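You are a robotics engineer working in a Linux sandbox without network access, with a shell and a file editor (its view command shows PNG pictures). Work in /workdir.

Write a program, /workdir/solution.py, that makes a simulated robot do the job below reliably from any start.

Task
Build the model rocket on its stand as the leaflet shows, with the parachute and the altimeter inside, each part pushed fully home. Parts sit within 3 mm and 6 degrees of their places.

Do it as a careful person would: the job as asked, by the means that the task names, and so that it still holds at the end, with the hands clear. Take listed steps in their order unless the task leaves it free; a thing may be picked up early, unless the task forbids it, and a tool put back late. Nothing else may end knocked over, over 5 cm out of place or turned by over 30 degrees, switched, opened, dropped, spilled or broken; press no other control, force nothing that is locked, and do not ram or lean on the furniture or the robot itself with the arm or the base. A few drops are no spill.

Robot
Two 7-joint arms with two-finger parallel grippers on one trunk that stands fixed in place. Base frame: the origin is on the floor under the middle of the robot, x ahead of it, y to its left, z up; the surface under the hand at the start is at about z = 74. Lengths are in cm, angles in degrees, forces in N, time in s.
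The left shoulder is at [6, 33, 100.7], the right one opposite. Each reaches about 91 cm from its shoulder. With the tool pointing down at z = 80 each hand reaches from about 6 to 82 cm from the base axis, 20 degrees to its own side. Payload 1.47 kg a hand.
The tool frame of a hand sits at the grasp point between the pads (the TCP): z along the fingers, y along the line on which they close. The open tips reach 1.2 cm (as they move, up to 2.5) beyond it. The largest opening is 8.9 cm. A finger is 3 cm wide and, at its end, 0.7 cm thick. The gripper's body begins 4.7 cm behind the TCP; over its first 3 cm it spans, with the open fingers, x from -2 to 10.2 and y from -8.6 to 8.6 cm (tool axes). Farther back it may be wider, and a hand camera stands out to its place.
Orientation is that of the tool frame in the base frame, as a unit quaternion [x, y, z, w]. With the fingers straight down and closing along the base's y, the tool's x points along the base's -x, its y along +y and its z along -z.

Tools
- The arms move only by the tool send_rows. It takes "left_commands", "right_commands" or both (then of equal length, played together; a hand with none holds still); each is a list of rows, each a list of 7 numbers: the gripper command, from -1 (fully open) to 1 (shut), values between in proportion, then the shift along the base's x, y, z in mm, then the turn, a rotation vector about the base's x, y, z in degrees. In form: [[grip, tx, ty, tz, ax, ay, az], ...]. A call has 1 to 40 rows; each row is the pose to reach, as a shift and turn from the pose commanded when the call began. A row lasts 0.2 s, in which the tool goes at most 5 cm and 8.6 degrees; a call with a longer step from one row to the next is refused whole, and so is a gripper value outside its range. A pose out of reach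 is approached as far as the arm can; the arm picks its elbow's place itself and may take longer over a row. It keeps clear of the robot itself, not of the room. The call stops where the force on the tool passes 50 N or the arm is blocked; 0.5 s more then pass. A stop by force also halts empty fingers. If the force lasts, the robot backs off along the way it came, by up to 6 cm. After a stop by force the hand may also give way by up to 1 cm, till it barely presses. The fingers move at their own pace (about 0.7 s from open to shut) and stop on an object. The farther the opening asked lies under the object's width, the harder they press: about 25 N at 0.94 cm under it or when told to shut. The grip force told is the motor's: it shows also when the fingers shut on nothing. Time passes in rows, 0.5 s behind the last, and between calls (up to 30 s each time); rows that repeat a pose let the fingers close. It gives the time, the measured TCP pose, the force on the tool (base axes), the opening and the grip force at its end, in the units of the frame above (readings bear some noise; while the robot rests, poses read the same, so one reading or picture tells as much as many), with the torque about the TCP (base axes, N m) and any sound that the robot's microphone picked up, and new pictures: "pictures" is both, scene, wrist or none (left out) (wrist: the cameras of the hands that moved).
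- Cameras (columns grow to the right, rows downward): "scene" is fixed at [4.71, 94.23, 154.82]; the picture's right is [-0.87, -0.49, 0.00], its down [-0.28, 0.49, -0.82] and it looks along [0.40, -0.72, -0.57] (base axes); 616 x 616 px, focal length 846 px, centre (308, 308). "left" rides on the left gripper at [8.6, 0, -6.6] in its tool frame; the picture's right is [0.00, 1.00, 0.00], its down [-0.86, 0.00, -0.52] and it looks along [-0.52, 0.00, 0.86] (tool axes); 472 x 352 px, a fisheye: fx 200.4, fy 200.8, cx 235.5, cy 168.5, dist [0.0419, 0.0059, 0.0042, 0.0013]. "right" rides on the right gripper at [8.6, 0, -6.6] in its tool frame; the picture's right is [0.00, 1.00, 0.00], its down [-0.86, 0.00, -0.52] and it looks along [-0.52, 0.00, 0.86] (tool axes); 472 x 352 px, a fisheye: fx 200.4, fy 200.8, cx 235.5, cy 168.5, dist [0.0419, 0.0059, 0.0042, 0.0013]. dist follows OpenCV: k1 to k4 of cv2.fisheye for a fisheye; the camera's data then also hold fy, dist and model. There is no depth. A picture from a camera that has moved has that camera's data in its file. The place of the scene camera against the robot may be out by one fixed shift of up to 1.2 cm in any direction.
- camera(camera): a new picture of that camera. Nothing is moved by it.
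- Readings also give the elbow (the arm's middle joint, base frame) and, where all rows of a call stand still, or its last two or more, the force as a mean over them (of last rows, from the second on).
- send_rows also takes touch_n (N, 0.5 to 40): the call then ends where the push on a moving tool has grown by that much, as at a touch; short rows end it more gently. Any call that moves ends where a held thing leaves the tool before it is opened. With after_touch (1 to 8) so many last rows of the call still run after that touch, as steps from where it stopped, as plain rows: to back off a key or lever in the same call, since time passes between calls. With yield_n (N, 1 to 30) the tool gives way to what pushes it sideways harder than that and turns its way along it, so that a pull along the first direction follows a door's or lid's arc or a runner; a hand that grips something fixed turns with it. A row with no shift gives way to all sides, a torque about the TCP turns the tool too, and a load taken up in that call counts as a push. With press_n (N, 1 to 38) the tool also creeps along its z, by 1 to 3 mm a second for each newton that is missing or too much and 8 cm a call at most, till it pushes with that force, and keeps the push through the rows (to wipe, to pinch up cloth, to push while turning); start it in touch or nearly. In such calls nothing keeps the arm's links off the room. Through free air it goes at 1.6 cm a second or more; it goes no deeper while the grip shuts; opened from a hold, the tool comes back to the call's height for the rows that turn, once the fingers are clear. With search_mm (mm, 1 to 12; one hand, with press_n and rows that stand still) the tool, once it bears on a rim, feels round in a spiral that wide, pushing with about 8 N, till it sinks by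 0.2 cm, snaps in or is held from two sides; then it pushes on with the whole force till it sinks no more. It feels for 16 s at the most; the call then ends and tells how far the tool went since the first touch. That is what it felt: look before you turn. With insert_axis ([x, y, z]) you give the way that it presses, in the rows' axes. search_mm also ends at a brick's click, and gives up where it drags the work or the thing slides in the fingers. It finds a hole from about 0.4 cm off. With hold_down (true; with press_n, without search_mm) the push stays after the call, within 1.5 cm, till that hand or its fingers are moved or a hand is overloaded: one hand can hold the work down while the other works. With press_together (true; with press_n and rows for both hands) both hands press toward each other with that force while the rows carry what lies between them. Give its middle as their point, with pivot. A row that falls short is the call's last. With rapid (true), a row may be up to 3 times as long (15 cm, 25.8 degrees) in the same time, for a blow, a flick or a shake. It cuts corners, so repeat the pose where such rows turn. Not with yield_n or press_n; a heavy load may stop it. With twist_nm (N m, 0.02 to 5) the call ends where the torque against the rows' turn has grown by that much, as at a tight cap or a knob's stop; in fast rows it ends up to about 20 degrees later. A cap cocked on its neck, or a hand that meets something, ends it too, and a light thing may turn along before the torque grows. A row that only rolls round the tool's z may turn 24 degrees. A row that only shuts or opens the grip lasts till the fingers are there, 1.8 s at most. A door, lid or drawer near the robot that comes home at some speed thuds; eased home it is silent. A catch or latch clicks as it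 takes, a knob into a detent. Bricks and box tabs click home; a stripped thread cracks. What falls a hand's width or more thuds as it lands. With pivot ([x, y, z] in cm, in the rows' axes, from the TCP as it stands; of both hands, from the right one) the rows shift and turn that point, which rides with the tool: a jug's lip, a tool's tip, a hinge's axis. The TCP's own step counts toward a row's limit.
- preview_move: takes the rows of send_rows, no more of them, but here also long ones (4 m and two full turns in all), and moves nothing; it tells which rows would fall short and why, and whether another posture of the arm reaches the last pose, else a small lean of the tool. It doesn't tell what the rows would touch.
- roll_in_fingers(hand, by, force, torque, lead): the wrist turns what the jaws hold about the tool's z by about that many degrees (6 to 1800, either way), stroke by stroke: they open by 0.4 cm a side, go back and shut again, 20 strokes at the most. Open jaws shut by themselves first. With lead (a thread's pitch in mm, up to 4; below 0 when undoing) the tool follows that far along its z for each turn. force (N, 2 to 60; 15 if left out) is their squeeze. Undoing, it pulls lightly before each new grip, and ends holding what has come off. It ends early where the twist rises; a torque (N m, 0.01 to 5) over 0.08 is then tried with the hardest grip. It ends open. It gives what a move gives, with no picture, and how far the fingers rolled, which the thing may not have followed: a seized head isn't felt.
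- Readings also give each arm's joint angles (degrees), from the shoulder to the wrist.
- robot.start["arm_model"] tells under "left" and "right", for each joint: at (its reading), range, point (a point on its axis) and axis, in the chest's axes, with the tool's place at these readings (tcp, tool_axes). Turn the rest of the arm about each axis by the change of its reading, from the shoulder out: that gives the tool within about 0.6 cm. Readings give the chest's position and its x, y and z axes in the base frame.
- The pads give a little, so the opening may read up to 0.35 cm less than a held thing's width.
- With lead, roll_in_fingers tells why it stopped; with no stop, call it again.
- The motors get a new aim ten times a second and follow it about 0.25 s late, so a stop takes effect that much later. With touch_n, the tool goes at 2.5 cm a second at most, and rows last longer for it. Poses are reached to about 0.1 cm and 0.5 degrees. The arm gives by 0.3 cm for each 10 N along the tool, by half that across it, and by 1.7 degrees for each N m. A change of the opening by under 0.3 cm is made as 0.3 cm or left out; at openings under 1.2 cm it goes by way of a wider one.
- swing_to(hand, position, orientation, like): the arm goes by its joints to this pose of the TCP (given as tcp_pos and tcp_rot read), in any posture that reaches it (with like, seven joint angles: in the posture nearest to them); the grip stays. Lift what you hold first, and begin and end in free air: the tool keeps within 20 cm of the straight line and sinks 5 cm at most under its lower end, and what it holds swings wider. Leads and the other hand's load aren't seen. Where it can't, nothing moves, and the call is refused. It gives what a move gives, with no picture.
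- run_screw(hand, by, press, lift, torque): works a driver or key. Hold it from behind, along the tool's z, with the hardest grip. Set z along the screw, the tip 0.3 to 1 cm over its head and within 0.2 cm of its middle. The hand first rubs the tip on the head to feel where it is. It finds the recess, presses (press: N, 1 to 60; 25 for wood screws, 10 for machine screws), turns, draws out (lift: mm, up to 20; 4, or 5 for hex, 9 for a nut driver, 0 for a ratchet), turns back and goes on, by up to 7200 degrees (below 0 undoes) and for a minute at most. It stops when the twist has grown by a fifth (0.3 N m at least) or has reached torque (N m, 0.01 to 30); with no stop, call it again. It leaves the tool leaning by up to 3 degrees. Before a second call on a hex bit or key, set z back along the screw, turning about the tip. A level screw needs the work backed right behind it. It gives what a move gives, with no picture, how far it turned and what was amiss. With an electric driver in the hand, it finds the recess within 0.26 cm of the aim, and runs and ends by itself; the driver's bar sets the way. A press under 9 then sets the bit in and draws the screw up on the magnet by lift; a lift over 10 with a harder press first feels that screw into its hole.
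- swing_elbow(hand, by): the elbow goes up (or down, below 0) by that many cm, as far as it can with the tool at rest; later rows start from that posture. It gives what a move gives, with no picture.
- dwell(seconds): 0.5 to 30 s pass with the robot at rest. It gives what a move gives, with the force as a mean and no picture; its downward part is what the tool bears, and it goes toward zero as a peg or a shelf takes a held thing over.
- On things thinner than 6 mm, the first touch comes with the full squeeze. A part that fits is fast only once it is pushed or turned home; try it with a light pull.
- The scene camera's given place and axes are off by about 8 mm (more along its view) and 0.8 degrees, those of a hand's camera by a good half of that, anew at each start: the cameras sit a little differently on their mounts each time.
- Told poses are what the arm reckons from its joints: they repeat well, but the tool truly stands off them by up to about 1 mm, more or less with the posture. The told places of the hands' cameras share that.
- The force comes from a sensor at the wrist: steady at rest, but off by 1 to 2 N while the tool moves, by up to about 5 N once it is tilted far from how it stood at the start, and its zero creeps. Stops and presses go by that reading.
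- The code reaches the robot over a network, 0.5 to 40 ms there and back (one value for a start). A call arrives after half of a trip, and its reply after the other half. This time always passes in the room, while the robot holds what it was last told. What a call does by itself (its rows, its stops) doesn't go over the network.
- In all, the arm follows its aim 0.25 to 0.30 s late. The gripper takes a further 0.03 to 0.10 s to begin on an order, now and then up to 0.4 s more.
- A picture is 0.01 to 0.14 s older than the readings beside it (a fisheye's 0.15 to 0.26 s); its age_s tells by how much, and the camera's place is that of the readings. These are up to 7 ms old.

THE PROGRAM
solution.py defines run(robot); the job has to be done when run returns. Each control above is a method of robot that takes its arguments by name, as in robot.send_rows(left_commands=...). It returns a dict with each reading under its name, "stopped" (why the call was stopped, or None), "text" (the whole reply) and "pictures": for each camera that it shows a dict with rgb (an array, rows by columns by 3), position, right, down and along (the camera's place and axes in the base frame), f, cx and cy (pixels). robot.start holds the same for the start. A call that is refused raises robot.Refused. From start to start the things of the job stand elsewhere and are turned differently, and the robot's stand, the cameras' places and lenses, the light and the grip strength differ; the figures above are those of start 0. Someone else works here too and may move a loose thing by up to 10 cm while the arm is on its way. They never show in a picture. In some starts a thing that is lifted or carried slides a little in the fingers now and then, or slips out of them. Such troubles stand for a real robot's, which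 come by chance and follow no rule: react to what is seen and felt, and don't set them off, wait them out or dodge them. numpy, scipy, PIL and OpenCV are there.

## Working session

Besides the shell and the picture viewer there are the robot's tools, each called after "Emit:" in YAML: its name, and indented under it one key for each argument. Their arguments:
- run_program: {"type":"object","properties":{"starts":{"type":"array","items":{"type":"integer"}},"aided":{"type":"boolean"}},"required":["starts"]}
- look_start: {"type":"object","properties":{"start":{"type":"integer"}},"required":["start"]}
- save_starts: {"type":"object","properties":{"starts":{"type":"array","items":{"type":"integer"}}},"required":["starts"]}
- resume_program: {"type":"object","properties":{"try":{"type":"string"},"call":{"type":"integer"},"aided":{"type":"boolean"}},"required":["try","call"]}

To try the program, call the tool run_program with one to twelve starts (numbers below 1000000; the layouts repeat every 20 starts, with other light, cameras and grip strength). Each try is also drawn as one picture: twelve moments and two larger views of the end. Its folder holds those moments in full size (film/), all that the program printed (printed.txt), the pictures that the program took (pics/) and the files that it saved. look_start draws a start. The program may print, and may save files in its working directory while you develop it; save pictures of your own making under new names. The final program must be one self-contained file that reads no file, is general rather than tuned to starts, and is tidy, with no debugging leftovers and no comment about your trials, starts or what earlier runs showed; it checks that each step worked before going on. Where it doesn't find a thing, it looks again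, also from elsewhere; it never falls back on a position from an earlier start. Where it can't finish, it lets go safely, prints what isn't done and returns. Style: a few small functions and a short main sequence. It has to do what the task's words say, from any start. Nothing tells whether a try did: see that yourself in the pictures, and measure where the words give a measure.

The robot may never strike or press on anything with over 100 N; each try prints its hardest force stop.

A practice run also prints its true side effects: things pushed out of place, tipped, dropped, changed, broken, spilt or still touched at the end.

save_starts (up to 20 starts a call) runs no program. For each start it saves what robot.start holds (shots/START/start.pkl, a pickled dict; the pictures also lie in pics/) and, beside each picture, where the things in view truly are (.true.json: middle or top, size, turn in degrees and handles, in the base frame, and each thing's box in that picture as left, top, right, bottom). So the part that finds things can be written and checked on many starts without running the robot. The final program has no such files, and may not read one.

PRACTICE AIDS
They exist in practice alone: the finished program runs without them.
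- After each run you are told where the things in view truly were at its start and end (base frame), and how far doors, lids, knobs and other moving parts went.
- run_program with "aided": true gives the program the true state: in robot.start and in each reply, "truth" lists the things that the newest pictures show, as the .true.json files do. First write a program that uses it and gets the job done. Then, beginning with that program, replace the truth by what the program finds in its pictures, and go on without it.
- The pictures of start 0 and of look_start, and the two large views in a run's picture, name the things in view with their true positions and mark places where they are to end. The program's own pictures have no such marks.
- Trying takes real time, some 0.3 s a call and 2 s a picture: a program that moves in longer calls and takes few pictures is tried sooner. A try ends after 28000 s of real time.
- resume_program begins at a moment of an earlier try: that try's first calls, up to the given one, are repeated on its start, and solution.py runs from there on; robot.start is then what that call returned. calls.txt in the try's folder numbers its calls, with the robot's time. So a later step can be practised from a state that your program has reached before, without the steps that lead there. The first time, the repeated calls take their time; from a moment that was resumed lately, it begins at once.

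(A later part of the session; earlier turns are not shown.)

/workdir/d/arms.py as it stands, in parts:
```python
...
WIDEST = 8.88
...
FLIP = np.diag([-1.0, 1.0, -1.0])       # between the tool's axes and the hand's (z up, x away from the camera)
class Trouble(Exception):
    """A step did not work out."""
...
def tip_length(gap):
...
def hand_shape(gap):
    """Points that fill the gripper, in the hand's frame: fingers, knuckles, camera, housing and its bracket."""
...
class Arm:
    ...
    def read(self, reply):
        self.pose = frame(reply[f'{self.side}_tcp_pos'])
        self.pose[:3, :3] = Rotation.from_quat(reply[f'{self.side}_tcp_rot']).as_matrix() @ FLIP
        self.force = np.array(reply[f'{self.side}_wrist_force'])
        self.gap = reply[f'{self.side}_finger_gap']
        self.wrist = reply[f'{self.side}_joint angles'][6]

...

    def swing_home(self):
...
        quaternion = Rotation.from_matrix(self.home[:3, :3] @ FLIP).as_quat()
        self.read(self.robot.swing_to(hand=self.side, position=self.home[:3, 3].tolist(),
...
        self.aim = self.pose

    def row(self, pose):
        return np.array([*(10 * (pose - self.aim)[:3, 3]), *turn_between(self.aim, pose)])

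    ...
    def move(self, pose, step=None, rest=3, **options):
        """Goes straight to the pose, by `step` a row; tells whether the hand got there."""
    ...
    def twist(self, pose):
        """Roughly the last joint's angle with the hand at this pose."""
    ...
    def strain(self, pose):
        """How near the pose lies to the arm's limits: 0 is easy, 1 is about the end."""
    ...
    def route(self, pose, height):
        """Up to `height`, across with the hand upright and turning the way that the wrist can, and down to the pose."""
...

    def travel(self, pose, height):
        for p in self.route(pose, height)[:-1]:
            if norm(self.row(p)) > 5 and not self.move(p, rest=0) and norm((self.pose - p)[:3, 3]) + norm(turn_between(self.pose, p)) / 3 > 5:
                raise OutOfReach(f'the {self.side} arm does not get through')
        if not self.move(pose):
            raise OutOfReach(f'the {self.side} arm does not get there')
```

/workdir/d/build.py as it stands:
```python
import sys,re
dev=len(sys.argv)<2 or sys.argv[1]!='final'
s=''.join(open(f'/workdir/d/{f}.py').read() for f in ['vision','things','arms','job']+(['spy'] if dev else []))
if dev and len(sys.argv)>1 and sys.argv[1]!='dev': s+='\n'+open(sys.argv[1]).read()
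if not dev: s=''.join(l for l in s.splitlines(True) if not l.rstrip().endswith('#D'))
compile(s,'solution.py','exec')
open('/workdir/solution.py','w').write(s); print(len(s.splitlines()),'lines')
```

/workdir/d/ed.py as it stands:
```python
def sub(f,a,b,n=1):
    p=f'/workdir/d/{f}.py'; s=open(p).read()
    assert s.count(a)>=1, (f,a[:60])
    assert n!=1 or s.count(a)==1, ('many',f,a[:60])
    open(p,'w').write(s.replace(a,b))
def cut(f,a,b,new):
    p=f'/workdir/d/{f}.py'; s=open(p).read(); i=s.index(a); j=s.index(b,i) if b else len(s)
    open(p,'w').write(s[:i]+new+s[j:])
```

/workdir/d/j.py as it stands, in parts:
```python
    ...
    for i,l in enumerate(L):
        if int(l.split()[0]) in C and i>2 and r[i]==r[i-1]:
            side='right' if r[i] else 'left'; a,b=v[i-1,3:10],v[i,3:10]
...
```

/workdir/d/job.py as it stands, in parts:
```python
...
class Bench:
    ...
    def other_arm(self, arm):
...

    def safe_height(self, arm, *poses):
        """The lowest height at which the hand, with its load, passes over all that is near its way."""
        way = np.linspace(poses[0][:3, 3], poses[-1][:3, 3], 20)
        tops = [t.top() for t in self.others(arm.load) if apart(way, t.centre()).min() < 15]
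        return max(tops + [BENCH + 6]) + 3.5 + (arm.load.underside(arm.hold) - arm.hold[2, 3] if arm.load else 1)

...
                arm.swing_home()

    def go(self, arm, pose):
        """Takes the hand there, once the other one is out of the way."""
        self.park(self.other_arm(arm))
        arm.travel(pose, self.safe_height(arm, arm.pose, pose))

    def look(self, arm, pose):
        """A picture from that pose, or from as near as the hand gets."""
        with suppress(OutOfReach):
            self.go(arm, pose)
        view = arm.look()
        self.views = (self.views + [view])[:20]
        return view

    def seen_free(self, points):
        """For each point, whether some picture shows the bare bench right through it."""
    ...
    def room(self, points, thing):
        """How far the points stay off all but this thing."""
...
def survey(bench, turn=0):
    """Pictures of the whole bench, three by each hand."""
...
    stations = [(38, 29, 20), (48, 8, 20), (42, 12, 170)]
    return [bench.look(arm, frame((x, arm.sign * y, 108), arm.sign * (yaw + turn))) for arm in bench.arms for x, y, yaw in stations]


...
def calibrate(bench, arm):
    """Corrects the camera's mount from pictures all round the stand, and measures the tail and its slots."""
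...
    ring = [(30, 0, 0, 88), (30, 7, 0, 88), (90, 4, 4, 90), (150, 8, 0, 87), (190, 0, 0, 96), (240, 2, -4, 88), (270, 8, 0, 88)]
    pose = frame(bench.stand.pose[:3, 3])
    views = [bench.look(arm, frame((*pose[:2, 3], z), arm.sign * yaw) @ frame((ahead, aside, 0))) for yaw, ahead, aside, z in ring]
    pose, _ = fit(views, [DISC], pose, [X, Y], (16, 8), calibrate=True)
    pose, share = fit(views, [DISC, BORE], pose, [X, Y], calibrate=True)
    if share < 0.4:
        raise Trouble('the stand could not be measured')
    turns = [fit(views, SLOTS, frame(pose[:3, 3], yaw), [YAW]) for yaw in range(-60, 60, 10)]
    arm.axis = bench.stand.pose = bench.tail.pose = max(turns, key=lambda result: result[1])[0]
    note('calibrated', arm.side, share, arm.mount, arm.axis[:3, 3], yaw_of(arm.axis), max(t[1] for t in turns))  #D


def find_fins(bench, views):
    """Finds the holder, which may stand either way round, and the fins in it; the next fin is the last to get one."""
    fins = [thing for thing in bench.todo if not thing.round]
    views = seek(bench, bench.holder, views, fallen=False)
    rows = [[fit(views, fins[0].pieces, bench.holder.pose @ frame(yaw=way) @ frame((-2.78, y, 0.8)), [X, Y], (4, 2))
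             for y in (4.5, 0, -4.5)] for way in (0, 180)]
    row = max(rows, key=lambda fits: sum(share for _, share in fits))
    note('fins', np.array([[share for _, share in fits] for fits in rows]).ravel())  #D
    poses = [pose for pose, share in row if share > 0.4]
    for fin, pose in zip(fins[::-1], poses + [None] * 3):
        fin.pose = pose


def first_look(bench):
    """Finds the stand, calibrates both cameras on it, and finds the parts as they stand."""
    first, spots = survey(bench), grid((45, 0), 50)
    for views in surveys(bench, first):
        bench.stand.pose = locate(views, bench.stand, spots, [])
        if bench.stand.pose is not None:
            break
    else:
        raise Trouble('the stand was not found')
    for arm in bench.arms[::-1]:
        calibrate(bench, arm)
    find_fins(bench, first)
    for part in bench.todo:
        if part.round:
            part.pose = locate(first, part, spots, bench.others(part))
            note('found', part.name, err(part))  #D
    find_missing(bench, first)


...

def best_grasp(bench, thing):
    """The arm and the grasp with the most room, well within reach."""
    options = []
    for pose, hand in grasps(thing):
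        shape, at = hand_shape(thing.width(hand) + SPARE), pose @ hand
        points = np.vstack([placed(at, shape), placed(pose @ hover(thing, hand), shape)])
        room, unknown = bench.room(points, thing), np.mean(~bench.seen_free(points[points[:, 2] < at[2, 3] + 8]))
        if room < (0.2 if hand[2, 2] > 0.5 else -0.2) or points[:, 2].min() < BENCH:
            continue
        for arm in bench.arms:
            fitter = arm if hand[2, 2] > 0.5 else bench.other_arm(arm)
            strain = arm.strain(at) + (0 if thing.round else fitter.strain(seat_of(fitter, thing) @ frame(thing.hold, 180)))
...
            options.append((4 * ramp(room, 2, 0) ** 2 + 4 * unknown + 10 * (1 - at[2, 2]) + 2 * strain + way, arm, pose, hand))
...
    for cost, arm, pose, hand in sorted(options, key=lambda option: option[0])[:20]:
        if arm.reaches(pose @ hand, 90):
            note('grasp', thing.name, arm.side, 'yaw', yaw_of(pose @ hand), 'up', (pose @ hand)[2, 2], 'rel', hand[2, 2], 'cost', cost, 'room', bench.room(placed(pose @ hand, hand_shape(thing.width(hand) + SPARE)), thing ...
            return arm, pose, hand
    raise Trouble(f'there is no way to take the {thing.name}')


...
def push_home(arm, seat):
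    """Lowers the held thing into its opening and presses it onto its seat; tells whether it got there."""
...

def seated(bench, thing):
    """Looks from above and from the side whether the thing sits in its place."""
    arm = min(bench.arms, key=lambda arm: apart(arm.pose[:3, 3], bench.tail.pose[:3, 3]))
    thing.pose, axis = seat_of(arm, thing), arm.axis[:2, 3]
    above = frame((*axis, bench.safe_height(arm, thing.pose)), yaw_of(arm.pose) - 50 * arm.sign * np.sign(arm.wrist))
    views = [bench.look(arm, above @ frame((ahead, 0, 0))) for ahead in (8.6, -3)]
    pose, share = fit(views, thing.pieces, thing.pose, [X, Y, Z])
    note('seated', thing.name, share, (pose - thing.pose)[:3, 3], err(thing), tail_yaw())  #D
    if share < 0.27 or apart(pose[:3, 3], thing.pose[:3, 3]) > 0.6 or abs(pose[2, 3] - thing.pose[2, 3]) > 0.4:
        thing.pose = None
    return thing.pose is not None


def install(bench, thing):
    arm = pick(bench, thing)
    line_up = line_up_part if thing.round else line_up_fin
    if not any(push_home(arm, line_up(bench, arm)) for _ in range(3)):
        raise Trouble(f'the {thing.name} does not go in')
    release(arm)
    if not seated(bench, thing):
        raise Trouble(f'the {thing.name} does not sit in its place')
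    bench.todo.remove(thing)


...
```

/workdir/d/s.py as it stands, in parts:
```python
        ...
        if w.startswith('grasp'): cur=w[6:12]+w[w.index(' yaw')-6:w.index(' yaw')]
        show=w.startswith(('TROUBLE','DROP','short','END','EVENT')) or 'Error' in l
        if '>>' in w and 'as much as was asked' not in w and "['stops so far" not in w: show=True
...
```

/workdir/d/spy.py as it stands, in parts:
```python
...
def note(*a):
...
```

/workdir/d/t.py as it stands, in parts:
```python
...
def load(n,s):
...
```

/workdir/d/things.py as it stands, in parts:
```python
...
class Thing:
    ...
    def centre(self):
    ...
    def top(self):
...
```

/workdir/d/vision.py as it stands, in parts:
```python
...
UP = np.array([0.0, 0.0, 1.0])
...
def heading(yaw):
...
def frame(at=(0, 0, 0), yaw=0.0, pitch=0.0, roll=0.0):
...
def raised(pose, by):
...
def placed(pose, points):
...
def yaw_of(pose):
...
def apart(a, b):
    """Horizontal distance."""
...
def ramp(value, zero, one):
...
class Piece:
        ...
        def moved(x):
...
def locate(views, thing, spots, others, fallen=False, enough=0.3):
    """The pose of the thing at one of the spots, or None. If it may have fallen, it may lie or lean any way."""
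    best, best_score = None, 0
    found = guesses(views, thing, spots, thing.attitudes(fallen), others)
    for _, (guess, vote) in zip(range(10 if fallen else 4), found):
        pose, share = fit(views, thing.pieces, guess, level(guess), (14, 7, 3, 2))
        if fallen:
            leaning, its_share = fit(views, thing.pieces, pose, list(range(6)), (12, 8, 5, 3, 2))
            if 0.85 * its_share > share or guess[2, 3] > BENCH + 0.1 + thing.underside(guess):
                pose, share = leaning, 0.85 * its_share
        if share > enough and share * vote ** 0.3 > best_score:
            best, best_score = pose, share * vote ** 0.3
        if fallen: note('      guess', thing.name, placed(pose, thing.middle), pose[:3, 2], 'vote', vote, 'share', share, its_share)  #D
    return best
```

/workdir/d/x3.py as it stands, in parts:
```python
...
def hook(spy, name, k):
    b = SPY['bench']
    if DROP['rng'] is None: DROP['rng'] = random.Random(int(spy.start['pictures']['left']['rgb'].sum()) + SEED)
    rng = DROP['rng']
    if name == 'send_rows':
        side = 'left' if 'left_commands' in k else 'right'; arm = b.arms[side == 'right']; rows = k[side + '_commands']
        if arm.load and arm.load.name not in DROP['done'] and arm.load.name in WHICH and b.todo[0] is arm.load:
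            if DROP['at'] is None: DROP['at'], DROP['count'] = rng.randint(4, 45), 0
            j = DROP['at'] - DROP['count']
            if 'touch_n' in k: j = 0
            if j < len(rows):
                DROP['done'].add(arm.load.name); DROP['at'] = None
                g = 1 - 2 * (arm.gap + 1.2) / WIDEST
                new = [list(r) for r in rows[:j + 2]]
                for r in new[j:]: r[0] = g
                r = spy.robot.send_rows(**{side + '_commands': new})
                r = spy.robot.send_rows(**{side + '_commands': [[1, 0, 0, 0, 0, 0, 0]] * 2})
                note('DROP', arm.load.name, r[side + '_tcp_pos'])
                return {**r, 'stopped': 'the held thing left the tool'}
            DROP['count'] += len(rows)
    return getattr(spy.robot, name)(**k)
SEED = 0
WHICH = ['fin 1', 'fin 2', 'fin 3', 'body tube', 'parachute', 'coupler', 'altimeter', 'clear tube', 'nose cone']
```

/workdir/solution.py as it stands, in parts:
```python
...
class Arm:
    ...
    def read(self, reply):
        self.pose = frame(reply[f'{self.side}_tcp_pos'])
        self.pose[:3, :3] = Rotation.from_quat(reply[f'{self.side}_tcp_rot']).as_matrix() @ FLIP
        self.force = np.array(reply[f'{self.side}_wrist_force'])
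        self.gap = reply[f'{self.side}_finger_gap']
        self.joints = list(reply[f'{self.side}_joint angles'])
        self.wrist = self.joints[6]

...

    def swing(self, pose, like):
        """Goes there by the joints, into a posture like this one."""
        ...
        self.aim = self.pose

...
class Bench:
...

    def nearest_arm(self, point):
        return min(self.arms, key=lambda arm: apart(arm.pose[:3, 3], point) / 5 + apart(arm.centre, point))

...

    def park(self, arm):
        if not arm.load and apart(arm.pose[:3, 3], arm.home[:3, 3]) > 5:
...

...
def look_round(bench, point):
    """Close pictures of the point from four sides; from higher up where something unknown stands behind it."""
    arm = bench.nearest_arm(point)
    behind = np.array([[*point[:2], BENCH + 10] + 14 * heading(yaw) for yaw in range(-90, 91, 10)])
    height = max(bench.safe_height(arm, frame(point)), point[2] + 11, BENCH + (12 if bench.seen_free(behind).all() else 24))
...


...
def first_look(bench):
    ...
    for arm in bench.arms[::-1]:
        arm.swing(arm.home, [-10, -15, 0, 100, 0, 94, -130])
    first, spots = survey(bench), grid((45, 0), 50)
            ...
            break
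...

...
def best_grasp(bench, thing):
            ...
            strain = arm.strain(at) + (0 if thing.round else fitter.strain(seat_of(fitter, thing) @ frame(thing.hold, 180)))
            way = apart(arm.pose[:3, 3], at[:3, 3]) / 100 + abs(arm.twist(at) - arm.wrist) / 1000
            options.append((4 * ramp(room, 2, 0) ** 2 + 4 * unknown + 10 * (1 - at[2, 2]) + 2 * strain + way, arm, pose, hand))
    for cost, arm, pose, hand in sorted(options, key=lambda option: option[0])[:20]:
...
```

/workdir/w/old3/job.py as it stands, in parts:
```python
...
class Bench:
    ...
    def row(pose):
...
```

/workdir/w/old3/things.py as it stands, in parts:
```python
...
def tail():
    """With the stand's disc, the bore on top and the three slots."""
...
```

```bash
cd /workdir; python3 - <<'E'
import sys; sys.path.insert(0,'d')
from ed import *
sub('arms',"self.joints = list(reply[f'{self.side}_joint angles'])\n        self.wrist = self.joints[6]","self.wrist = reply[f'{self.side}_joint angles'][6]")
cut('arms',"    def swing(self, pose, like):","    def row(self",'''    def swing_home(self):
        """By the joints, which also brings the elbow back in: on long ways it strays toward the walls."""
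        quaternion = Rotation.from_matrix(self.home[:3, :3] @ FLIP).as_quat()
        self.read(self.robot.swing_to(hand=self.side, position=self.home[:3, 3].tolist(),
                                      orientation=quaternion.tolist(), like=[-10, -15, 0, 100, 0, 94, -130]))
        self.aim = self.pose

''')
cut('arms',"    def travel(self, pose, height):","        for p in self.route(pose, height)[:-1]",'''    def travel(self, pose, height):
''')
sub('job',"arm.swing(arm.home, [-10, -15, 0, 100, 0, 94, -130])","arm.swing_home()")
cut('job',"    def park(self, arm):","    def look(self, arm, pose):",'''    def park(self, *arms):
        for arm in arms or self.arms:
            if not arm.load and norm(arm.row(arm.home)) > 20:
                arm.move(arm.route(arm.home, max(self.safe_height(arm, arm.pose, arm.home) + 5, 103))[0], rest=1)
                arm.swing_home()

    def go(self, arm, pose):
        """Takes the hand there, once the other one is out of the way."""
        self.park(self.other_arm(arm))
        arm.travel(pose, self.safe_height(arm, arm.pose, pose))

''')
cut('job',"    def nearest_arm(self","    def safe_height","")
sub('job',"""    stations = [(38""","""    bench.park()
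    stations = [(38""")
sub('job',"""    arm = bench.nearest_arm(point)
""","""    bench.park()
    arm = min(bench.arms, key=lambda arm: apart(arm.centre, point))
""")
sub('job',"""    ring = [(30, 0, 0, 88)""","""    bench.park()
    ring = [(30, 0, 0, 88)""")
sub('job',"""    for arm in bench.arms[::-1]:
        arm.swing_home()
    first""","""    first""")
sub('job',"""            way = apart(arm.pose[:3, 3], at[:3, 3]) / 100 + abs(arm.twist(at) - arm.wrist) / 1000
""","""            way = apart(arm.centre, at[:3, 3]) / 200 + abs(arm.twist(at) + 60) / 1000
""")
sub('job',"""    for cost, arm, pose, hand in sorted(options, key=lambda option: option[0])[:20]:
        bench.park(bench.other_arm(arm))
""","""    bench.park()
    for cost, arm, pose, hand in sorted(options, key=lambda option: option[0])[:20]:
""")
sub('job',"""        for arm in bench.arms:
            bench.park(arm)
""","""        bench.park()
""")
E
grep -n "self.arms = " d/job.py; grep -n "arms\[0\]\|arms\[::-1\]" d/job.py d/spy.py d/x3.py; python3 - <<'E'
import pickle,glob,numpy as np
for f in sorted(glob.glob('/workdir/shots/*/start.pkl'))[:20]:
    s=pickle.load(open(f,'rb')); print(f.split('/')[3],s['left_tcp_pos'],s['right_tcp_pos'],np.round(s['left_joint angles']),np.round(s['right_joint angles']))
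E
```

```text
9:        self.arms = [Arm(robot, 'left'), Arm(robot, 'right')]
d/job.py:18:        return self.arms[arm is self.arms[0]]
d/job.py:134:    for arm in bench.arms[::-1]:
d/job.py:469:            (take_stock if bench.arms[0].axis is not None else first_look)(bench)
0 [37.94, 33.48, 109.21] [46.12, -3.3, 104.19] [  62.  -46.  -39.  123.  -27.   95. -151.] [  24.    4.   13.  100.   -1.   76. -142.]
1 [32.66, 21.59, 112.68] [46.03, -4.75, 103.82] [  77.  -45.  -31.  120.  -22.   99. -130.] [  24.    2.   12.  103.   -0.   75. -145.]
10 [37.45, 11.2, 107.68] [42.23, -18.97, 106.42] [  52.  -19.  -14.  118.   -5.   81. -141.] [  82.  -29.  -48.  118.  -21.   83. -139.]
11 [41.27, 30.9, 107.12] [38.08, -9.12, 106.17] [  78.  -48.  -49.  121.  -34.   94. -142.] [  45.  -16.   -7.  117.   -2.   78. -142.]
12 [37.74, 26.75, 112.9] [37.94, -9.8, 108.21] [  59.  -36.  -31.  116.  -18.   95. -149.] [  48.  -17.  -10.  115.   -3.   82. -141.]
13 [41.87, 19.74, 108.41] [40.5, -22.46, 104.64] [  38.  -19.  -14.  116.   -5.   82. -155.] [  78.  -37.  -46.  125.  -26.   83. -138.]
14 [45.51, 23.04, 108.1] [43.26, -16.4, 103.54] [  65.  -20.  -42.  112.  -13.   83. -154.] [  83.  -23.  -50.  119.  -18.   77. -140.]
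15 [40.22, 22.84, 104.54] [41.76, -19.9, 104.6] [  37.  -25.  -16.  127.   -7.   77. -157.] [  81.  -32.  -48.  122.  -23.   81. -139.]
16 [40.88, 21.74, 110.11] [43.53, -15.73, 106.0] [  37.  -22.  -15.  116.   -6.   86. -157.] [  86.  -23.  -51.  115.  -18.   80. -140.]
17 [51.3, 4.37, 104.02] [43.82, -29.02, 102.56] [   7.   13.   29.   91.   -6.   78. -143.] [  66.  -32.  -48.  126.  -24.   78. -153.]
18 [45.74, 23.26, 103.52] [43.06, -16.88, 104.78] [  73.  -23.  -50.  119.  -18.   76. -151.] [  85.  -25.  -50.  118.  -20.   79. -139.]
19 [40.04, 23.16, 110.44] [44.52, -12.57, 102.25] [  85.  -40.  -45.  116.  -28.   95. -135.] [  46.   -8.  -17.  117.   -3.   72. -150.]
2 [50.68, 39.36, 106.28] [38.85, -4.86, 112.82] [  87.  -39.  -70.  105.  -37.   90. -158.] [  39.   -8.    2.   99.    0.   89. -140.]
3 [43.47, 15.9, 105.42] [44.03, -14.31, 104.29] [  60.  -16.  -31.  116.   -8.   77. -148.] [  84.  -18.  -50.  116.  -14.   77. -142.]
4 [35.75, 16.02, 111.26] [41.17, -21.18, 108.78] [  61.  -28.  -23.  117.  -10.   89. -139.] [  79.  -33.  -44.  117.  -22.   88. -140.]
5 [39.91, 23.42, 106.26] [36.31, -14.54, 111.5] [  36.  -26.  -16.  125.   -7.   80. -157.] [  61.  -25.  -22.  115.   -9.   89. -139.]
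6 [36.35, 28.64, 108.42] [46.27, 0.47, 110.23] [  80.  -55.  -41.  125.  -33.  100. -134.] [  30.   10.   11.   83.   -2.   88. -139.]
7 [42.8, 17.57, 106.82] [37.83, -10.12, 111.86] [  59.  -18.  -30.  116.   -9.   80. -149.] [  47.  -16.   -9.  108.   -3.   88. -142.]
8 [41.18, 21.2, 104.3] [44.92, -10.95, 102.73] [  78.  -33.  -46.  124.  -24.   81. -139.] [  32.   -6.   -2.  114.   -0.   72. -150.]
9 [37.88, 26.58, 109.27] [51.72, -9.38, 103.9] [  79.  -48.  -42.  122.  -30.   97. -136.] [   5.    8.   24.   97.   -3.   76. -150.]
```

```bash
cd /workdir; python3 d/build.py; sed -i "s/if int(l.split()\[0\]) in C and i>2 and r\[i\]==r\[i-1\]:/if int(l.split()[0]) in C and i>0 and r[i]==r[i-1]:/" d/j.py
```

```text
1094 lines
```

Emit:
run_program:
  starts: [0,8,9,10]
  aided: true

```text
start 0: the program ran to its end; ended at 744 s after 496 calls; force stops 0; side effects: none; picture: runs/024_start0/film.png
truly, at the start (base frame, cm): rocket fin middle [54.6, 33.1, 77.3], turned -1.0 degrees; rocket fin middle [54.5, 28.6, 77.3], turned -1.0 degrees; rocket fin middle [54.5, 24.1, 77.3], turned -1.0 degrees; white body tube middle [64.9, 8.5, 78.5], turned 90.0 degrees; packed parachute middle [57.6, -4.2, 76.4], turned -96.0 degrees; blue coupler middle [41.5, -1.3, 75.7], turned 0.0 degrees; rocket altimeter middle [59.5, 11.6, 75.7], turned 178.0 degrees; clear payload tube middle [53.8, -16.8, 76.8], turned -74.0 degrees; red nose cone middle [47.5, 15.7, 77.8], turned -16.0 degrees; rocket tail middle [53.1, 4.0, 79.0], turned -90.0 degrees; fin holder middle [54.4, 28.7, 74.9], turned -91.0 degrees; folded teal t-shirt middle [48.8, 54.8, 77.1], turned -89.0 degrees; folded teal t-shirt middle [49.1, 55.2, 75.0], turned -91.0 degrees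; rocket leaflet middle [83.7, -1.8, 87.3], turned -85.0 degrees
truly, at the end (base frame, cm): rocket fin middle [50.5, -0.3, 78.2], turned -119.0 degrees; rocket fin middle [50.2, 8.1, 78.2], turned 121.0 degrees; rocket fin middle [57.6, 4.1, 78.2], turned 1.0 degrees; white body tube middle [52.7, 4.0, 85.3], turned 87.0 degrees; blue coupler middle [52.7, 4.0, 90.3], turned -9.0 degrees; rocket altimeter middle [52.7, 3.9, 92.7], turned 153.0 degrees; clear payload tube middle [52.6, 4.0, 93.8], turned -50.0 degrees; red nose cone middle [52.6, 4.0, 99.2], turned -9.0 degrees; folded teal t-shirt middle [48.8, 54.8, 77.1], turned -89.0 degrees; folded teal t-shirt middle [49.1, 55.2, 75.0], turned -91.0 degrees; fin holder middle [54.5, 28.7, 74.9], turned -90.0 degrees
The rocket is built.

start 8: the program ran to its end; ended at 1574 s after 984 calls; force stops 0; side effects: none; picture: runs/024_start8/film.png
truly, at the start (base frame, cm): rocket fin middle [31.8, 21.7, 77.3], turned -9.0 degrees; rocket fin middle [31.0, 17.3, 77.3], turned -9.0 degrees; rocket fin middle [30.3, 12.8, 77.3], turned -9.0 degrees; white body tube middle [25.8, -8.5, 78.5], turned -178.0 degrees; packed parachute middle [36.1, -32.5, 76.4], turned -166.0 degrees; blue coupler middle [41.3, -21.8, 75.7], turned 154.0 degrees; rocket altimeter middle [47.7, 6.5, 75.7], turned -92.0 degrees; clear payload tube middle [59.4, -15.4, 76.8], turned 24.0 degrees; red nose cone middle [61.0, 18.4, 77.8], turned 44.0 degrees; rocket tail middle [43.1, -1.0, 79.0], turned -90.0 degrees; fin holder middle [30.9, 17.3, 74.9], turned -99.0 degrees; rocket leaflet middle [75.9, -8.1, 87.3], turned -84.0 degrees; folded teal t-shirt middle [38.8, 49.8, 77.1], turned -89.0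 degrees; folded teal t-shirt middle [39.1, 50.2, 75.0], turned -91.0 degrees
truly, at the end (base frame, cm): rocket fin middle [40.7, -5.3, 78.2], turned -115.0 degrees; rocket fin middle [40.0, 3.0, 78.2], turned 125.0 degrees; rocket fin middle [47.6, -0.4, 78.2], turned 7.0 degrees; white body tube middle [42.8, -0.9, 85.3], turned -175.0 degrees; blue coupler middle [42.7, -0.9, 90.3], turned -175.0 degrees; rocket altimeter middle [42.7, -0.9, 92.7], turned -165.0 degrees; clear payload tube middle [42.8, -0.9, 93.8], turned 49.0 degrees; red nose cone middle [42.8, -0.9, 99.2], turned 27.0 degrees; folded teal t-shirt middle [38.8, 49.8, 77.1], turned -89.0 degrees; folded teal t-shirt middle [39.1, 50.2, 75.0], turned -91.0 degrees
Trouble: the fin 1 slipped out of the fingers
Trouble: the fin 2 does not go in
Trouble: the fin 2 slipped out of the fingers
Trouble: the fin 3 slipped out of the fingers
Trouble: the coupler is not where it was
The rocket is built.

start 9: the program ran to its end; ended at 718 s after 473 calls; force stops 0; side effects: none; picture: runs/024_start9/film.png
truly, at the start (base frame, cm): rocket fin middle [37.8, 19.6, 77.3], turned 12.0 degrees; rocket fin middle [38.8, 15.2, 77.3], turned 12.0 degrees; rocket fin middle [39.7, 10.8, 77.3], turned 12.0 degrees; white body tube middle [33.1, -4.8, 78.5], turned 40.0 degrees; packed parachute middle [24.6, 1.7, 76.4], turned -36.0 degrees; blue coupler middle [43.1, -20.4, 75.7], turned 92.0 degrees; rocket altimeter middle [47.4, 28.9, 75.7], turned -16.0 degrees; clear payload tube middle [51.3, -19.3, 76.8], turned 51.0 degrees; red nose cone middle [52.3, 13.9, 77.8], turned -33.0 degrees; rocket tail middle [43.1, -1.0, 79.0], turned -90.0 degrees; rocket leaflet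 middle [69.1, 7.8, 87.3], turned -86.0 degrees; fin holder middle [38.7, 15.2, 74.9], turned -78.0 degrees; folded teal t-shirt middle [38.8, 49.8, 77.1], turned -89.0 degrees; folded teal t-shirt middle [39.1, 50.2, 75.0], turned -91.0 degrees
truly, at the end (base frame, cm): rocket fin middle [40.2, -5.1, 78.2], turned -122.0 degrees; rocket fin middle [40.5, 3.2, 78.2], turned 118.0 degrees; rocket fin middle [47.7, -1.1, 78.2], turned -2.0 degrees; white body tube middle [42.8, -1.0, 85.3], turned 44.0 degrees; blue coupler middle [42.8, -1.1, 90.3], turned 118.0 degrees; rocket altimeter middle [42.8, -1.1, 92.7], turned -59.0 degrees; clear payload tube middle [42.8, -1.1, 93.8], turned 73.0 degrees; red nose cone middle [42.8, -1.0, 99.2], turned -44.0 degrees; folded teal t-shirt middle [38.8, 49.8, 77.1], turned -89.0 degrees; folded teal t-shirt middle [39.1, 50.2, 75.0], turned -91.0 degrees
The rocket is built.

start 10: the program ran to its end; ended at 1053 s after 558 calls; force stops 0; side effects: none; picture: runs/024_start10/film.png
truly, at the start (base frame, cm): rocket fin middle [38.5, 0.6, 77.3], turned 2.0 degrees; rocket fin middle [38.6, -3.9, 77.3], turned 2.0 degrees; rocket fin middle [38.8, -8.4, 77.3], turned 2.0 degrees; white body tube middle [53.3, -1.0, 78.5], turned -84.0 degrees; packed parachute middle [53.1, -20.6, 76.4], turned 26.0 degrees; blue coupler middle [46.1, -26.4, 75.7], turned -115.0 degrees; rocket altimeter middle [55.2, -10.3, 75.7], turned 171.0 degrees; clear payload tube middle [39.9, -33.9, 76.8], turned -121.0 degrees; red nose cone middle [30.8, 19.6, 77.8], turned 46.0 degrees; rocket tail middle [48.1, -11.0, 79.0], turned -90.0 degrees; fin holder middle [38.5, -3.9, 74.9], turned -88.0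 degrees; folded teal t-shirt middle [43.8, 39.8, 77.1], turned -89.0 degrees; rocket leaflet middle [79.0, -19.8, 87.3], turned -78.0 degrees; folded teal t-shirt middle [44.1, 40.2, 75.0], turned -91.0 degrees
truly, at the end (base frame, cm): rocket fin middle [38.5, 0.6, 77.3], turned 2.0 degrees; rocket fin middle [38.6, -3.9, 77.3], turned 2.0 degrees; rocket fin middle [38.8, -8.4, 77.3], turned 2.0 degrees; white body tube middle [53.3, -1.0, 78.5], turned -84.0 degrees; packed parachute middle [53.1, -20.6, 76.4], turned 26.0 degrees; blue coupler middle [46.1, -26.4, 75.7], turned -115.0 degrees; rocket altimeter middle [55.2, -10.3, 75.7], turned 171.0 degrees; clear payload tube middle [39.9, -33.9, 76.8], turned -121.0 degrees; red nose cone middle [30.8, 19.6, 77.8], turned 46.0 degrees; folded teal t-shirt middle [43.8, 39.8, 77.1], turned -89.0 degrees; folded teal t-shirt middle [44.1, 40.2, 75.0], turned -91.0 degrees
Trouble: the fin 1 was not found
Trouble: the fin 1 was not found
Trouble: the fin 1 was not found
Trouble: the fin 1 was not found
Not fitted: fin 1, fin 2, fin 3, body tube, parachute, coupler, altimeter, clear tube, nose cone
```

```bash
cd /workdir; python3 d/j.py 24; python3 -W ignore d/s.py 24 0 8 9 | head -50; grep -v guess runs/024_start10/out.txt | head -24 | cut -c1-200;  grep "axis\|seated fin" runs/024_start8/out.txt | cut -c1-200
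```

```text
024_start0 elbow y -33.0 50.0 j1 -12.0 62.0 swings 18 dev [8.6 4.  3.3] after -12.0 -6.0
024_start10 elbow y -45.0 38.0 j1 -88.0 82.0 swings 45 dev [10.5  3.4  4.4] after -12.0 -6.0
024_start8 elbow y -42.0 47.0 j1 -92.0 78.0 swings 41 dev [7.8 3.9 5.7] after -12.0 -6.0
024_start9 elbow y -33.0 52.0 j1 -49.0 79.0 swings 17 dev [7.6 2.7 3.9] after -11.0 -6.0
== 024_start0
 188  35  fin 2 2 left | touch [ 0. 0. -2.67]
 496  72  nose ce left | END []
== 024_start8
 116  27  fin 1 1 left | >> ['heard: thud', 'stopped in row 4 (left hand): the held thing left the tool; the commanded pose is now the measured one']
 116  27  fin 1 1 left | TROUBLE the fin 1 slipped out of the fingers
 176  43  fin 1 1 left | seek fin 1 err [ 0.03 0.06 -0.05] true [30.3, 11.6, 77.3] tilt 0/0
 241  51  fin 2  right | in hand fin 2 0.35 [ 0. 0.09 -0. ] gap 0.39 TRUE [-0.02 -0.02 -0.49] tilt 4
 243  51  fin 2  right | touch [ 0. 0. -0.64]
 347  53  fin 2  right | in hand fin 2 0.38 [ 0. -0.02 0. ] gap 0.39 TRUE [-0.22 -0.12 -0.13] tilt 6
 402  53  fin 2  right | TROUBLE the fin 2 does not go in
 445  61  fin 2  right | >> ['heard: thud', 'stopped in row 12 (right hand): the held thing left the tool; the commanded pose is now the measured one']
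 445  61  fin 2  right | TROUBLE the fin 2 slipped out of the fingers
 453  63  fin 2  right | seated fin 2 0.00 [0. 0. 0.] err [-7.57 3.34 -0.1 ] true [47.6, -0.3, 78.3] tilt 0/0 [4.0]
 505  77  fin 2  right | seek fin 2 err [-0.01 -0.01 0.1 ] true [49.5, -9.3, 74.3] tilt 90/90
 508  77  fin 2 2 left | grasp fin 2 left yaw 100.25 up 1.00 rel 0.00 cost 2.46 room 0.54
 570  84  fin 2 2 left | seated fin 2 0.71 [-0.08 -0.25 0.13] err [0.01 0.14 0. ] true [40.0, 2.9, 78.2] tilt 0/1 [6.0]
 583  86  fin 3 3 left | >> ['heard: thud', 'stopped in row 9 (left hand): the held thing left the tool; the commanded pose is now the measured one']
 583  86  fin 3 3 left | TROUBLE the fin 3 slipped out of the fingers
 591  88  fin 3 3 left | seated fin 3 0.00 [0. 0. 0.] err [ 0.29 -8.06 0. ] true [40.0, 2.9, 78.2] tilt 0/1 [6.0]
 643 102  fin 3 3 left | seek fin 3 err [-0.03 0.05 0.1 ] true [41.4, 8.5, 74.3] tilt 90/90
 646 102  fin 3  right | grasp fin 3 right yaw -156.58 up 1.00 rel 0.00 cost 1.09 room 1.17
 713 109  fin 3  right | seated fin 3 0.72 [-0.07 0.22 0.05] err [ 0.08 -0.11 0. ] true [40.7, -5.3, 78.2] tilt 0/1 [5.0]
 749 114  body te left | seated body tube 0.85 [-0.1 0.04 -0.04] err [0.07 0.09 0. ] true [42.7, -1.0, 85.3] tilt 0/0 [5.0]
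 784 119  parach right | seated parachute 0.50 [-0.06 -0.06 -0.13] err [-0.06 0.04 0. ] true [42.8, -1.1, 85.2] tilt 0/0 [5.0]
 790 120  couple right | confirm coupler 0.00 [0. 0. 0.] err [ 7.3 -1.71 -0.06] true [34.0, -20.0, 75.8] tilt 0/0
 790 120  couple right | TROUBLE the coupler is not where it was
 799 122  couple right | seated coupler 0.24 [-0.17 0.03 0.84] err [ 8.74 18.94 14.53] true [34.0, -20.0, 75.8] tilt 0/0 [5.0]
 837 132  couple right | seek coupler err [-0.05 -0.01 -0.06] true [34.0, -20.0, 75.8] tilt 0/0
 872 137  couple right | seated coupler 0.83 [-0.17 0.08 -0.01] err [ 0.14 -0.16 0.03] true [42.6, -0.9, 90.3] tilt 0/0 [5.0]
 906 142  altime right | seated altimeter 0.49 [-0.13 0.21 0.1 ] err [ 0.04 -0.26 -0.05] true [42.7, -0.8, 92.7] tilt 0/0 [5.0]
 944 147  clear  right | seated clear tube 0.81 [-0.11 0.03 0.02] err [ 0.04 -0.06 0. ] true [42.7, -1.0, 93.8] tilt 0/0 [5.0]
 982 152  nose ce left | seated nose cone 0.91 [-0.01 0.14 -0.05] err [-0.03 -0.01 0.02] true [42.8, -0.9, 99.2] tilt 0/0 [5.0]
 984 152  nose ce left | END []
== 024_start9
 473  70  nose ce left | END []
  49  12    68 calibrated right 0.89 [ 0.   -0.18  0.47 -0.56  0.22 -0.03] [ 47.61 -11.12  74.  ] -0.36 0.24
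  72  19   104 calibrated left 0.87 [-0.11 -0.3   0.73  0.44  0.06 -0.23] [ 47.71 -10.93  74.  ] -0.11 0.31
  86  23   132 seek fin holder [38.34 -3.95 74.8 ] err [-0.18 -0.1  -0.1 ] true [38.5, -3.9, 74.9] tilt 0/0
  86  23   132 fins [0.44 0.36 0.49 0.18 0.12 0.22]
  86  23   132 found body tube err [-0.26 -0.09  0.  ] true [53.3, -1.0, 78.5] tilt 0/0
  86  23   132 found parachute err [-0.18 -0.17  0.  ] true [53.1, -20.6, 76.4] tilt 0/0
  86  23   132 found coupler err [-0.17 -0.17  0.03] true [46.1, -26.4, 75.7] tilt 0/0
  86  23   132 found altimeter err [-0.09 -0.04 -0.05] true [55.2, -10.3, 75.7] tilt 0/0
  86  23   132 found clear tube err [-0.15 -0.3   0.  ] true [39.9, -33.9, 76.8] tilt 0/0
  86  23   132 found nose cone err [-0.08 -0.05  0.08] true [30.8, 19.6, 77.8] tilt 0/0
 114  29   202    >> send_rows ['right hand out of reach, approached as far as the arm can: row 1 (row 1: the arm is stretched; short by 1.2 cm and 0.0 degrees)']
 116  30   206    short right [ 74.39 -21.89  86.  ] -30.00 [-258.96  -42.65   -0.5    -0.11    0.03   -0.13]
 120  31   213    >> send_rows ['right hand out of reach, approached as far as the arm can: row 1 (row 1: the arm is stretched; short by 1.0 cm and 0.0 degrees)']
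 122  32   216    short right [ 74.62 -23.41  86.  ] 160.00 [-293.85  -40.99   -0.3     0.09   -0.13    0.08]
 123  33   216 seek fin 1 [104.44 -18.3   72.92] NONE
 150  39   273    >> send_rows ["left hand out of reach, approached as far as the arm can: row 8 (row 8: the arm would meet the robot's body; short by 0.7 cm and 1.0 degrees)"]
 150  39   273    short left [19.3  37.38 98.  ] 30.00 [5.26 0.6  4.   0.52 0.26 0.63]
 151  39   274    >> send_rows ["left hand out of reach, approached as far as the arm can: row 1 (row 1: the arm would meet the robot's body; short by 0.6 cm and 1.0 degrees)"]
 151  39   274    short left [19.3  37.38 98.  ] 30.00 [5.26 0.6  4.   0.52 0.26 0.63]
 152  39   275    >> send_rows ["left hand out of reach, approached as far as the arm can: row 1 (row 1: the arm would meet the robot's body; short by 0.7 cm and 1.0 degrees)"]
 152  39   275    short left [19.3  37.38 98.  ] 30.00 [5.26 0.6  4.1  0.52 0.26 0.63]
 162  43   288 seek fin 1 [21.04 38.38 72.86] NONE
 162  43   288 TROUBLE the fin 1 was not found
 170  45   304 seated fin 1 0.04 [ 0.66 -1.54 -2.08] err [13.73 -2.75  0.9 ] true [38.8, -8.4, 77.3] tilt 0/0 [0.0]
 124  29   209 seated fin 1 0.00 [0. 0. 0.] err [ 17.39 -12.5    0.9 ] true [30.3, 11.6, 77.3] tilt 0/0 [0.0]
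 191  46   332    axis 0.72 [0.01 0.01] -0.29 [0.0]
 224  48   378 seated fin 1 0.63 [-0.1   0.12  0.12] err [-0.01 -0.04  0.  ] true [47.7, -0.9, 78.2] tilt 0/1 [1.0]
 241  51   406    axis 0.69 [-0.01 -0.05] 0.57 [1.0]
 309  52   497    axis 0.69 [-0.06  0.04] 1.53 [2.0]
 347  53   553    axis 0.71 [-0.06  0.  ] 3.54 [3.0]
 453  63   711 seated fin 2 0.00 [0. 0. 0.] err [-7.57  3.34 -0.1 ] true [47.6, -0.3, 78.3] tilt 0/0 [4.0]
 537  82   867    axis 0.69 [-0.02  0.  ] 3.69 [4.0]
 570  84   913 seated fin 2 0.71 [-0.08 -0.25  0.13] err [0.01 0.14 0.  ] true [40.0, 2.9, 78.2] tilt 0/1 [6.0]
 591  88   945 seated fin 3 0.00 [0. 0. 0.] err [ 0.29 -8.06  0.  ] true [40.0, 2.9, 78.2] tilt 0/1 [6.0]
 674 107  1107    axis 0.72 [ 0.02 -0.  ] 6.14 [6.0]
 713 109  1160 seated fin 3 0.72 [-0.07  0.22  0.05] err [ 0.08 -0.11  0.  ] true [40.7, -5.3, 78.2] tilt 0/1 [5.0]
```

```bash
cd /workdir; cat > d/e.py <<'E'
import re,sys,glob,numpy as np
for d in sorted(glob.glob(f'/workdir/runs/{int(sys.argv[1]):03d}_start*')):
    L=[l for l in open(d+'/joints.txt')]
    v=np.array([[float(x) for b in re.findall(r'\[(.*?)\]',l) for x in b.split()] for l in L])
    print(d[14:]); bad=abs(v[:,11])>float(sys.argv[2]); n=0
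    g=lambda l:re.sub(r' +',' ',l.replace('.','').replace('travel go','')).strip()[:100]
    for i in range(1,len(L)):
        if bad[i] and not bad[i-1] and n<int(sys.argv[3]):
            n+=1; j=i
            while j+1<len(L) and bad[j+1]: j+=1
            k=i+abs(v[i:j+1,11]).argmax()
            prev=[m for m in range(max(i-6,0),i) if abs(v[m,3:10]-v[m+1,3:10]).max()>3][-2:]
            for m in prev+[i]+([k] if k!=i else []): print('  ',g(L[m]))
            print()
E
python3 d/e.py 24 42.5 3; python3 d/v.py full 0.8 4 24_10:20-23
```

```text
024_start0
024_start10
   1 l [ 37 11 108] [ 52 -19 -14 118 -5 81 -141] [ 4 38 130] park survey first_look run
   2 l [ 44 40 116] [ -9 -15 -1 101 -0 94 -130] [ 3 33 130] park survey first_look run
   3 r [ 42 -19 106] [ 82 -29 -48 118 -21 83 -139] [ 8 -45 128] park survey first_look run

024_start8
024_start9
```

View /workdir/w/m.png

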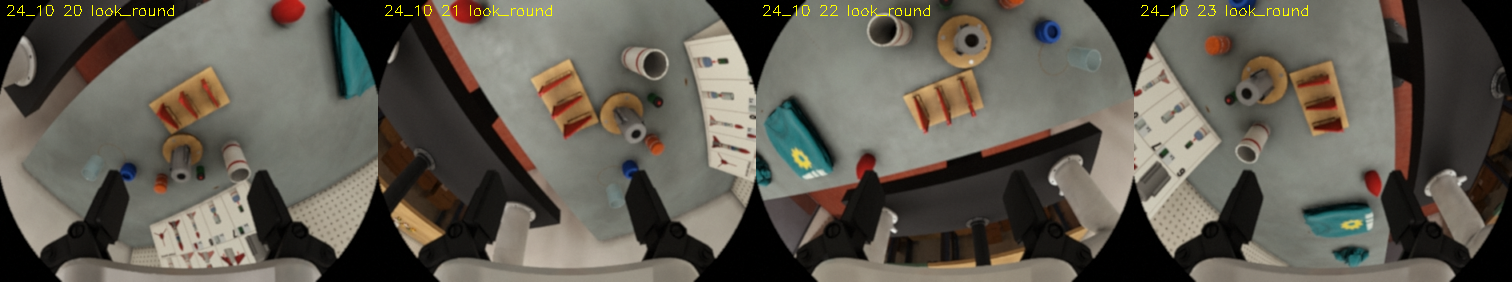

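```bash
cd /workdir; python3 - <<'E'
import sys; sys.path.insert(0,'d')
from ed import *
sub('job',"if share > 0.4]","if share > 0.25]")
sub('vision',"        if share > enough and share * vote ** 0.3 > best_score:","        if share > enough and share * vote ** 0.3 > best_score and norm(placed(pose, thing.middle) - placed(guess, thing.middle)) < 3:")
sub('job',"""    raise Trouble(f'there is no way to take the {thing.name}')
""","""    drag(bench, thing)
    raise Trouble(f'there was no room to take the {thing.name}')
""")
sub('job',"""def best_grasp(bench, thing):
    \"\"\"The arm and the grasp with the most room, well within reach.\"\"\"
""",'''def drag(bench, thing):
    """Draws the thing into the open under the shut fingertips."""
    corners, shape, middle = placed(thing.pose, thing.corners), hand_shape(0), thing.centre()
    arm = min(bench.arms, key=lambda arm: apart(arm.centre, middle))
    way = max((heading(yaw) for yaw in range(0, 360, 15)), key=lambda way: sum(
        bench.room(corners + k * way, thing) + 3 * bench.seen_free(corners + (k + 4) * way).mean() for k in (1, 3, 6)))
    hands = [frame(middle + way * k + tip_length(0) * UP, yaw) for k in (0, 0.8) for yaw in range(0, 360, 15)]
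    hand = min(hands, key=lambda h: 4 * ramp(bench.room(placed(h, shape), thing), 2, -1) + arm.strain(h))
    note('DRAG', thing.name, middle, way, bench.room(placed(hand, shape), thing))  #D
    arm.opening = 0
    bench.go(arm, raised(hand, thing.top() - middle[2] + 2))
    thing.pose = None
    arm.move(raised(hand, -0.3), step=0.4, touch_n=2.5)
    arm.move(frame(6 * way) @ arm.aim, step=0.5, press_n=3)
    arm.move(raised(arm.aim, 6), step=1)
    arm.opening = WIDEST


def best_grasp(bench, thing):
    """The arm and the grasp with the most room, well within reach. Where there is none, the thing is moved."""
''')
sub('job',"""    if not any(push_home(arm, line_up(bench, arm)) for _ in range(3)):
        raise Trouble(f'the {thing.name} does not go in')
""","""    if not any(push_home(arm, line_up(bench, arm)) for _ in range(2)):
        raise Trouble(f'the {thing.name} does not go in')
    if not thing.round:
        turn_back(bench, arm)
""")
sub('job',"""def seated(bench, thing):""",'''def turn_back(bench, arm):
    """If the tail has been turned on its stand, turns it back by the fin that is now in it."""
    turn = yaw_of(bench.tail.pose) - yaw_of(arm.axis)
    if abs(turn) > 2:
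        note('TURN', turn)  #D
        arm.move(arm.axis @ frame(yaw=turn) @ inv(arm.axis) @ arm.aim)
        arm.axis = arm.axis @ frame(yaw=turn)


def seated(bench, thing):''')
sub('s',"'END','EVENT'","'END','EVENT','DRAG','TURN'")
E
python3 - <<'E'
s=open('/workdir/d/x3.py').read()
s=s[:s.index('SEED = 0')]
open('/workdir/d/x3.py','w').write(s+"SEED = 0\nWHICH = ['body tube', 'parachute', 'coupler', 'altimeter', 'clear tube', 'nose cone']\n")
E
sed -i 's/rng.randint(4, 45)/rng.randint(4, 32)/' d/x3.py; python3 d/build.py d/x3.py
```

```text
1152 lines
```

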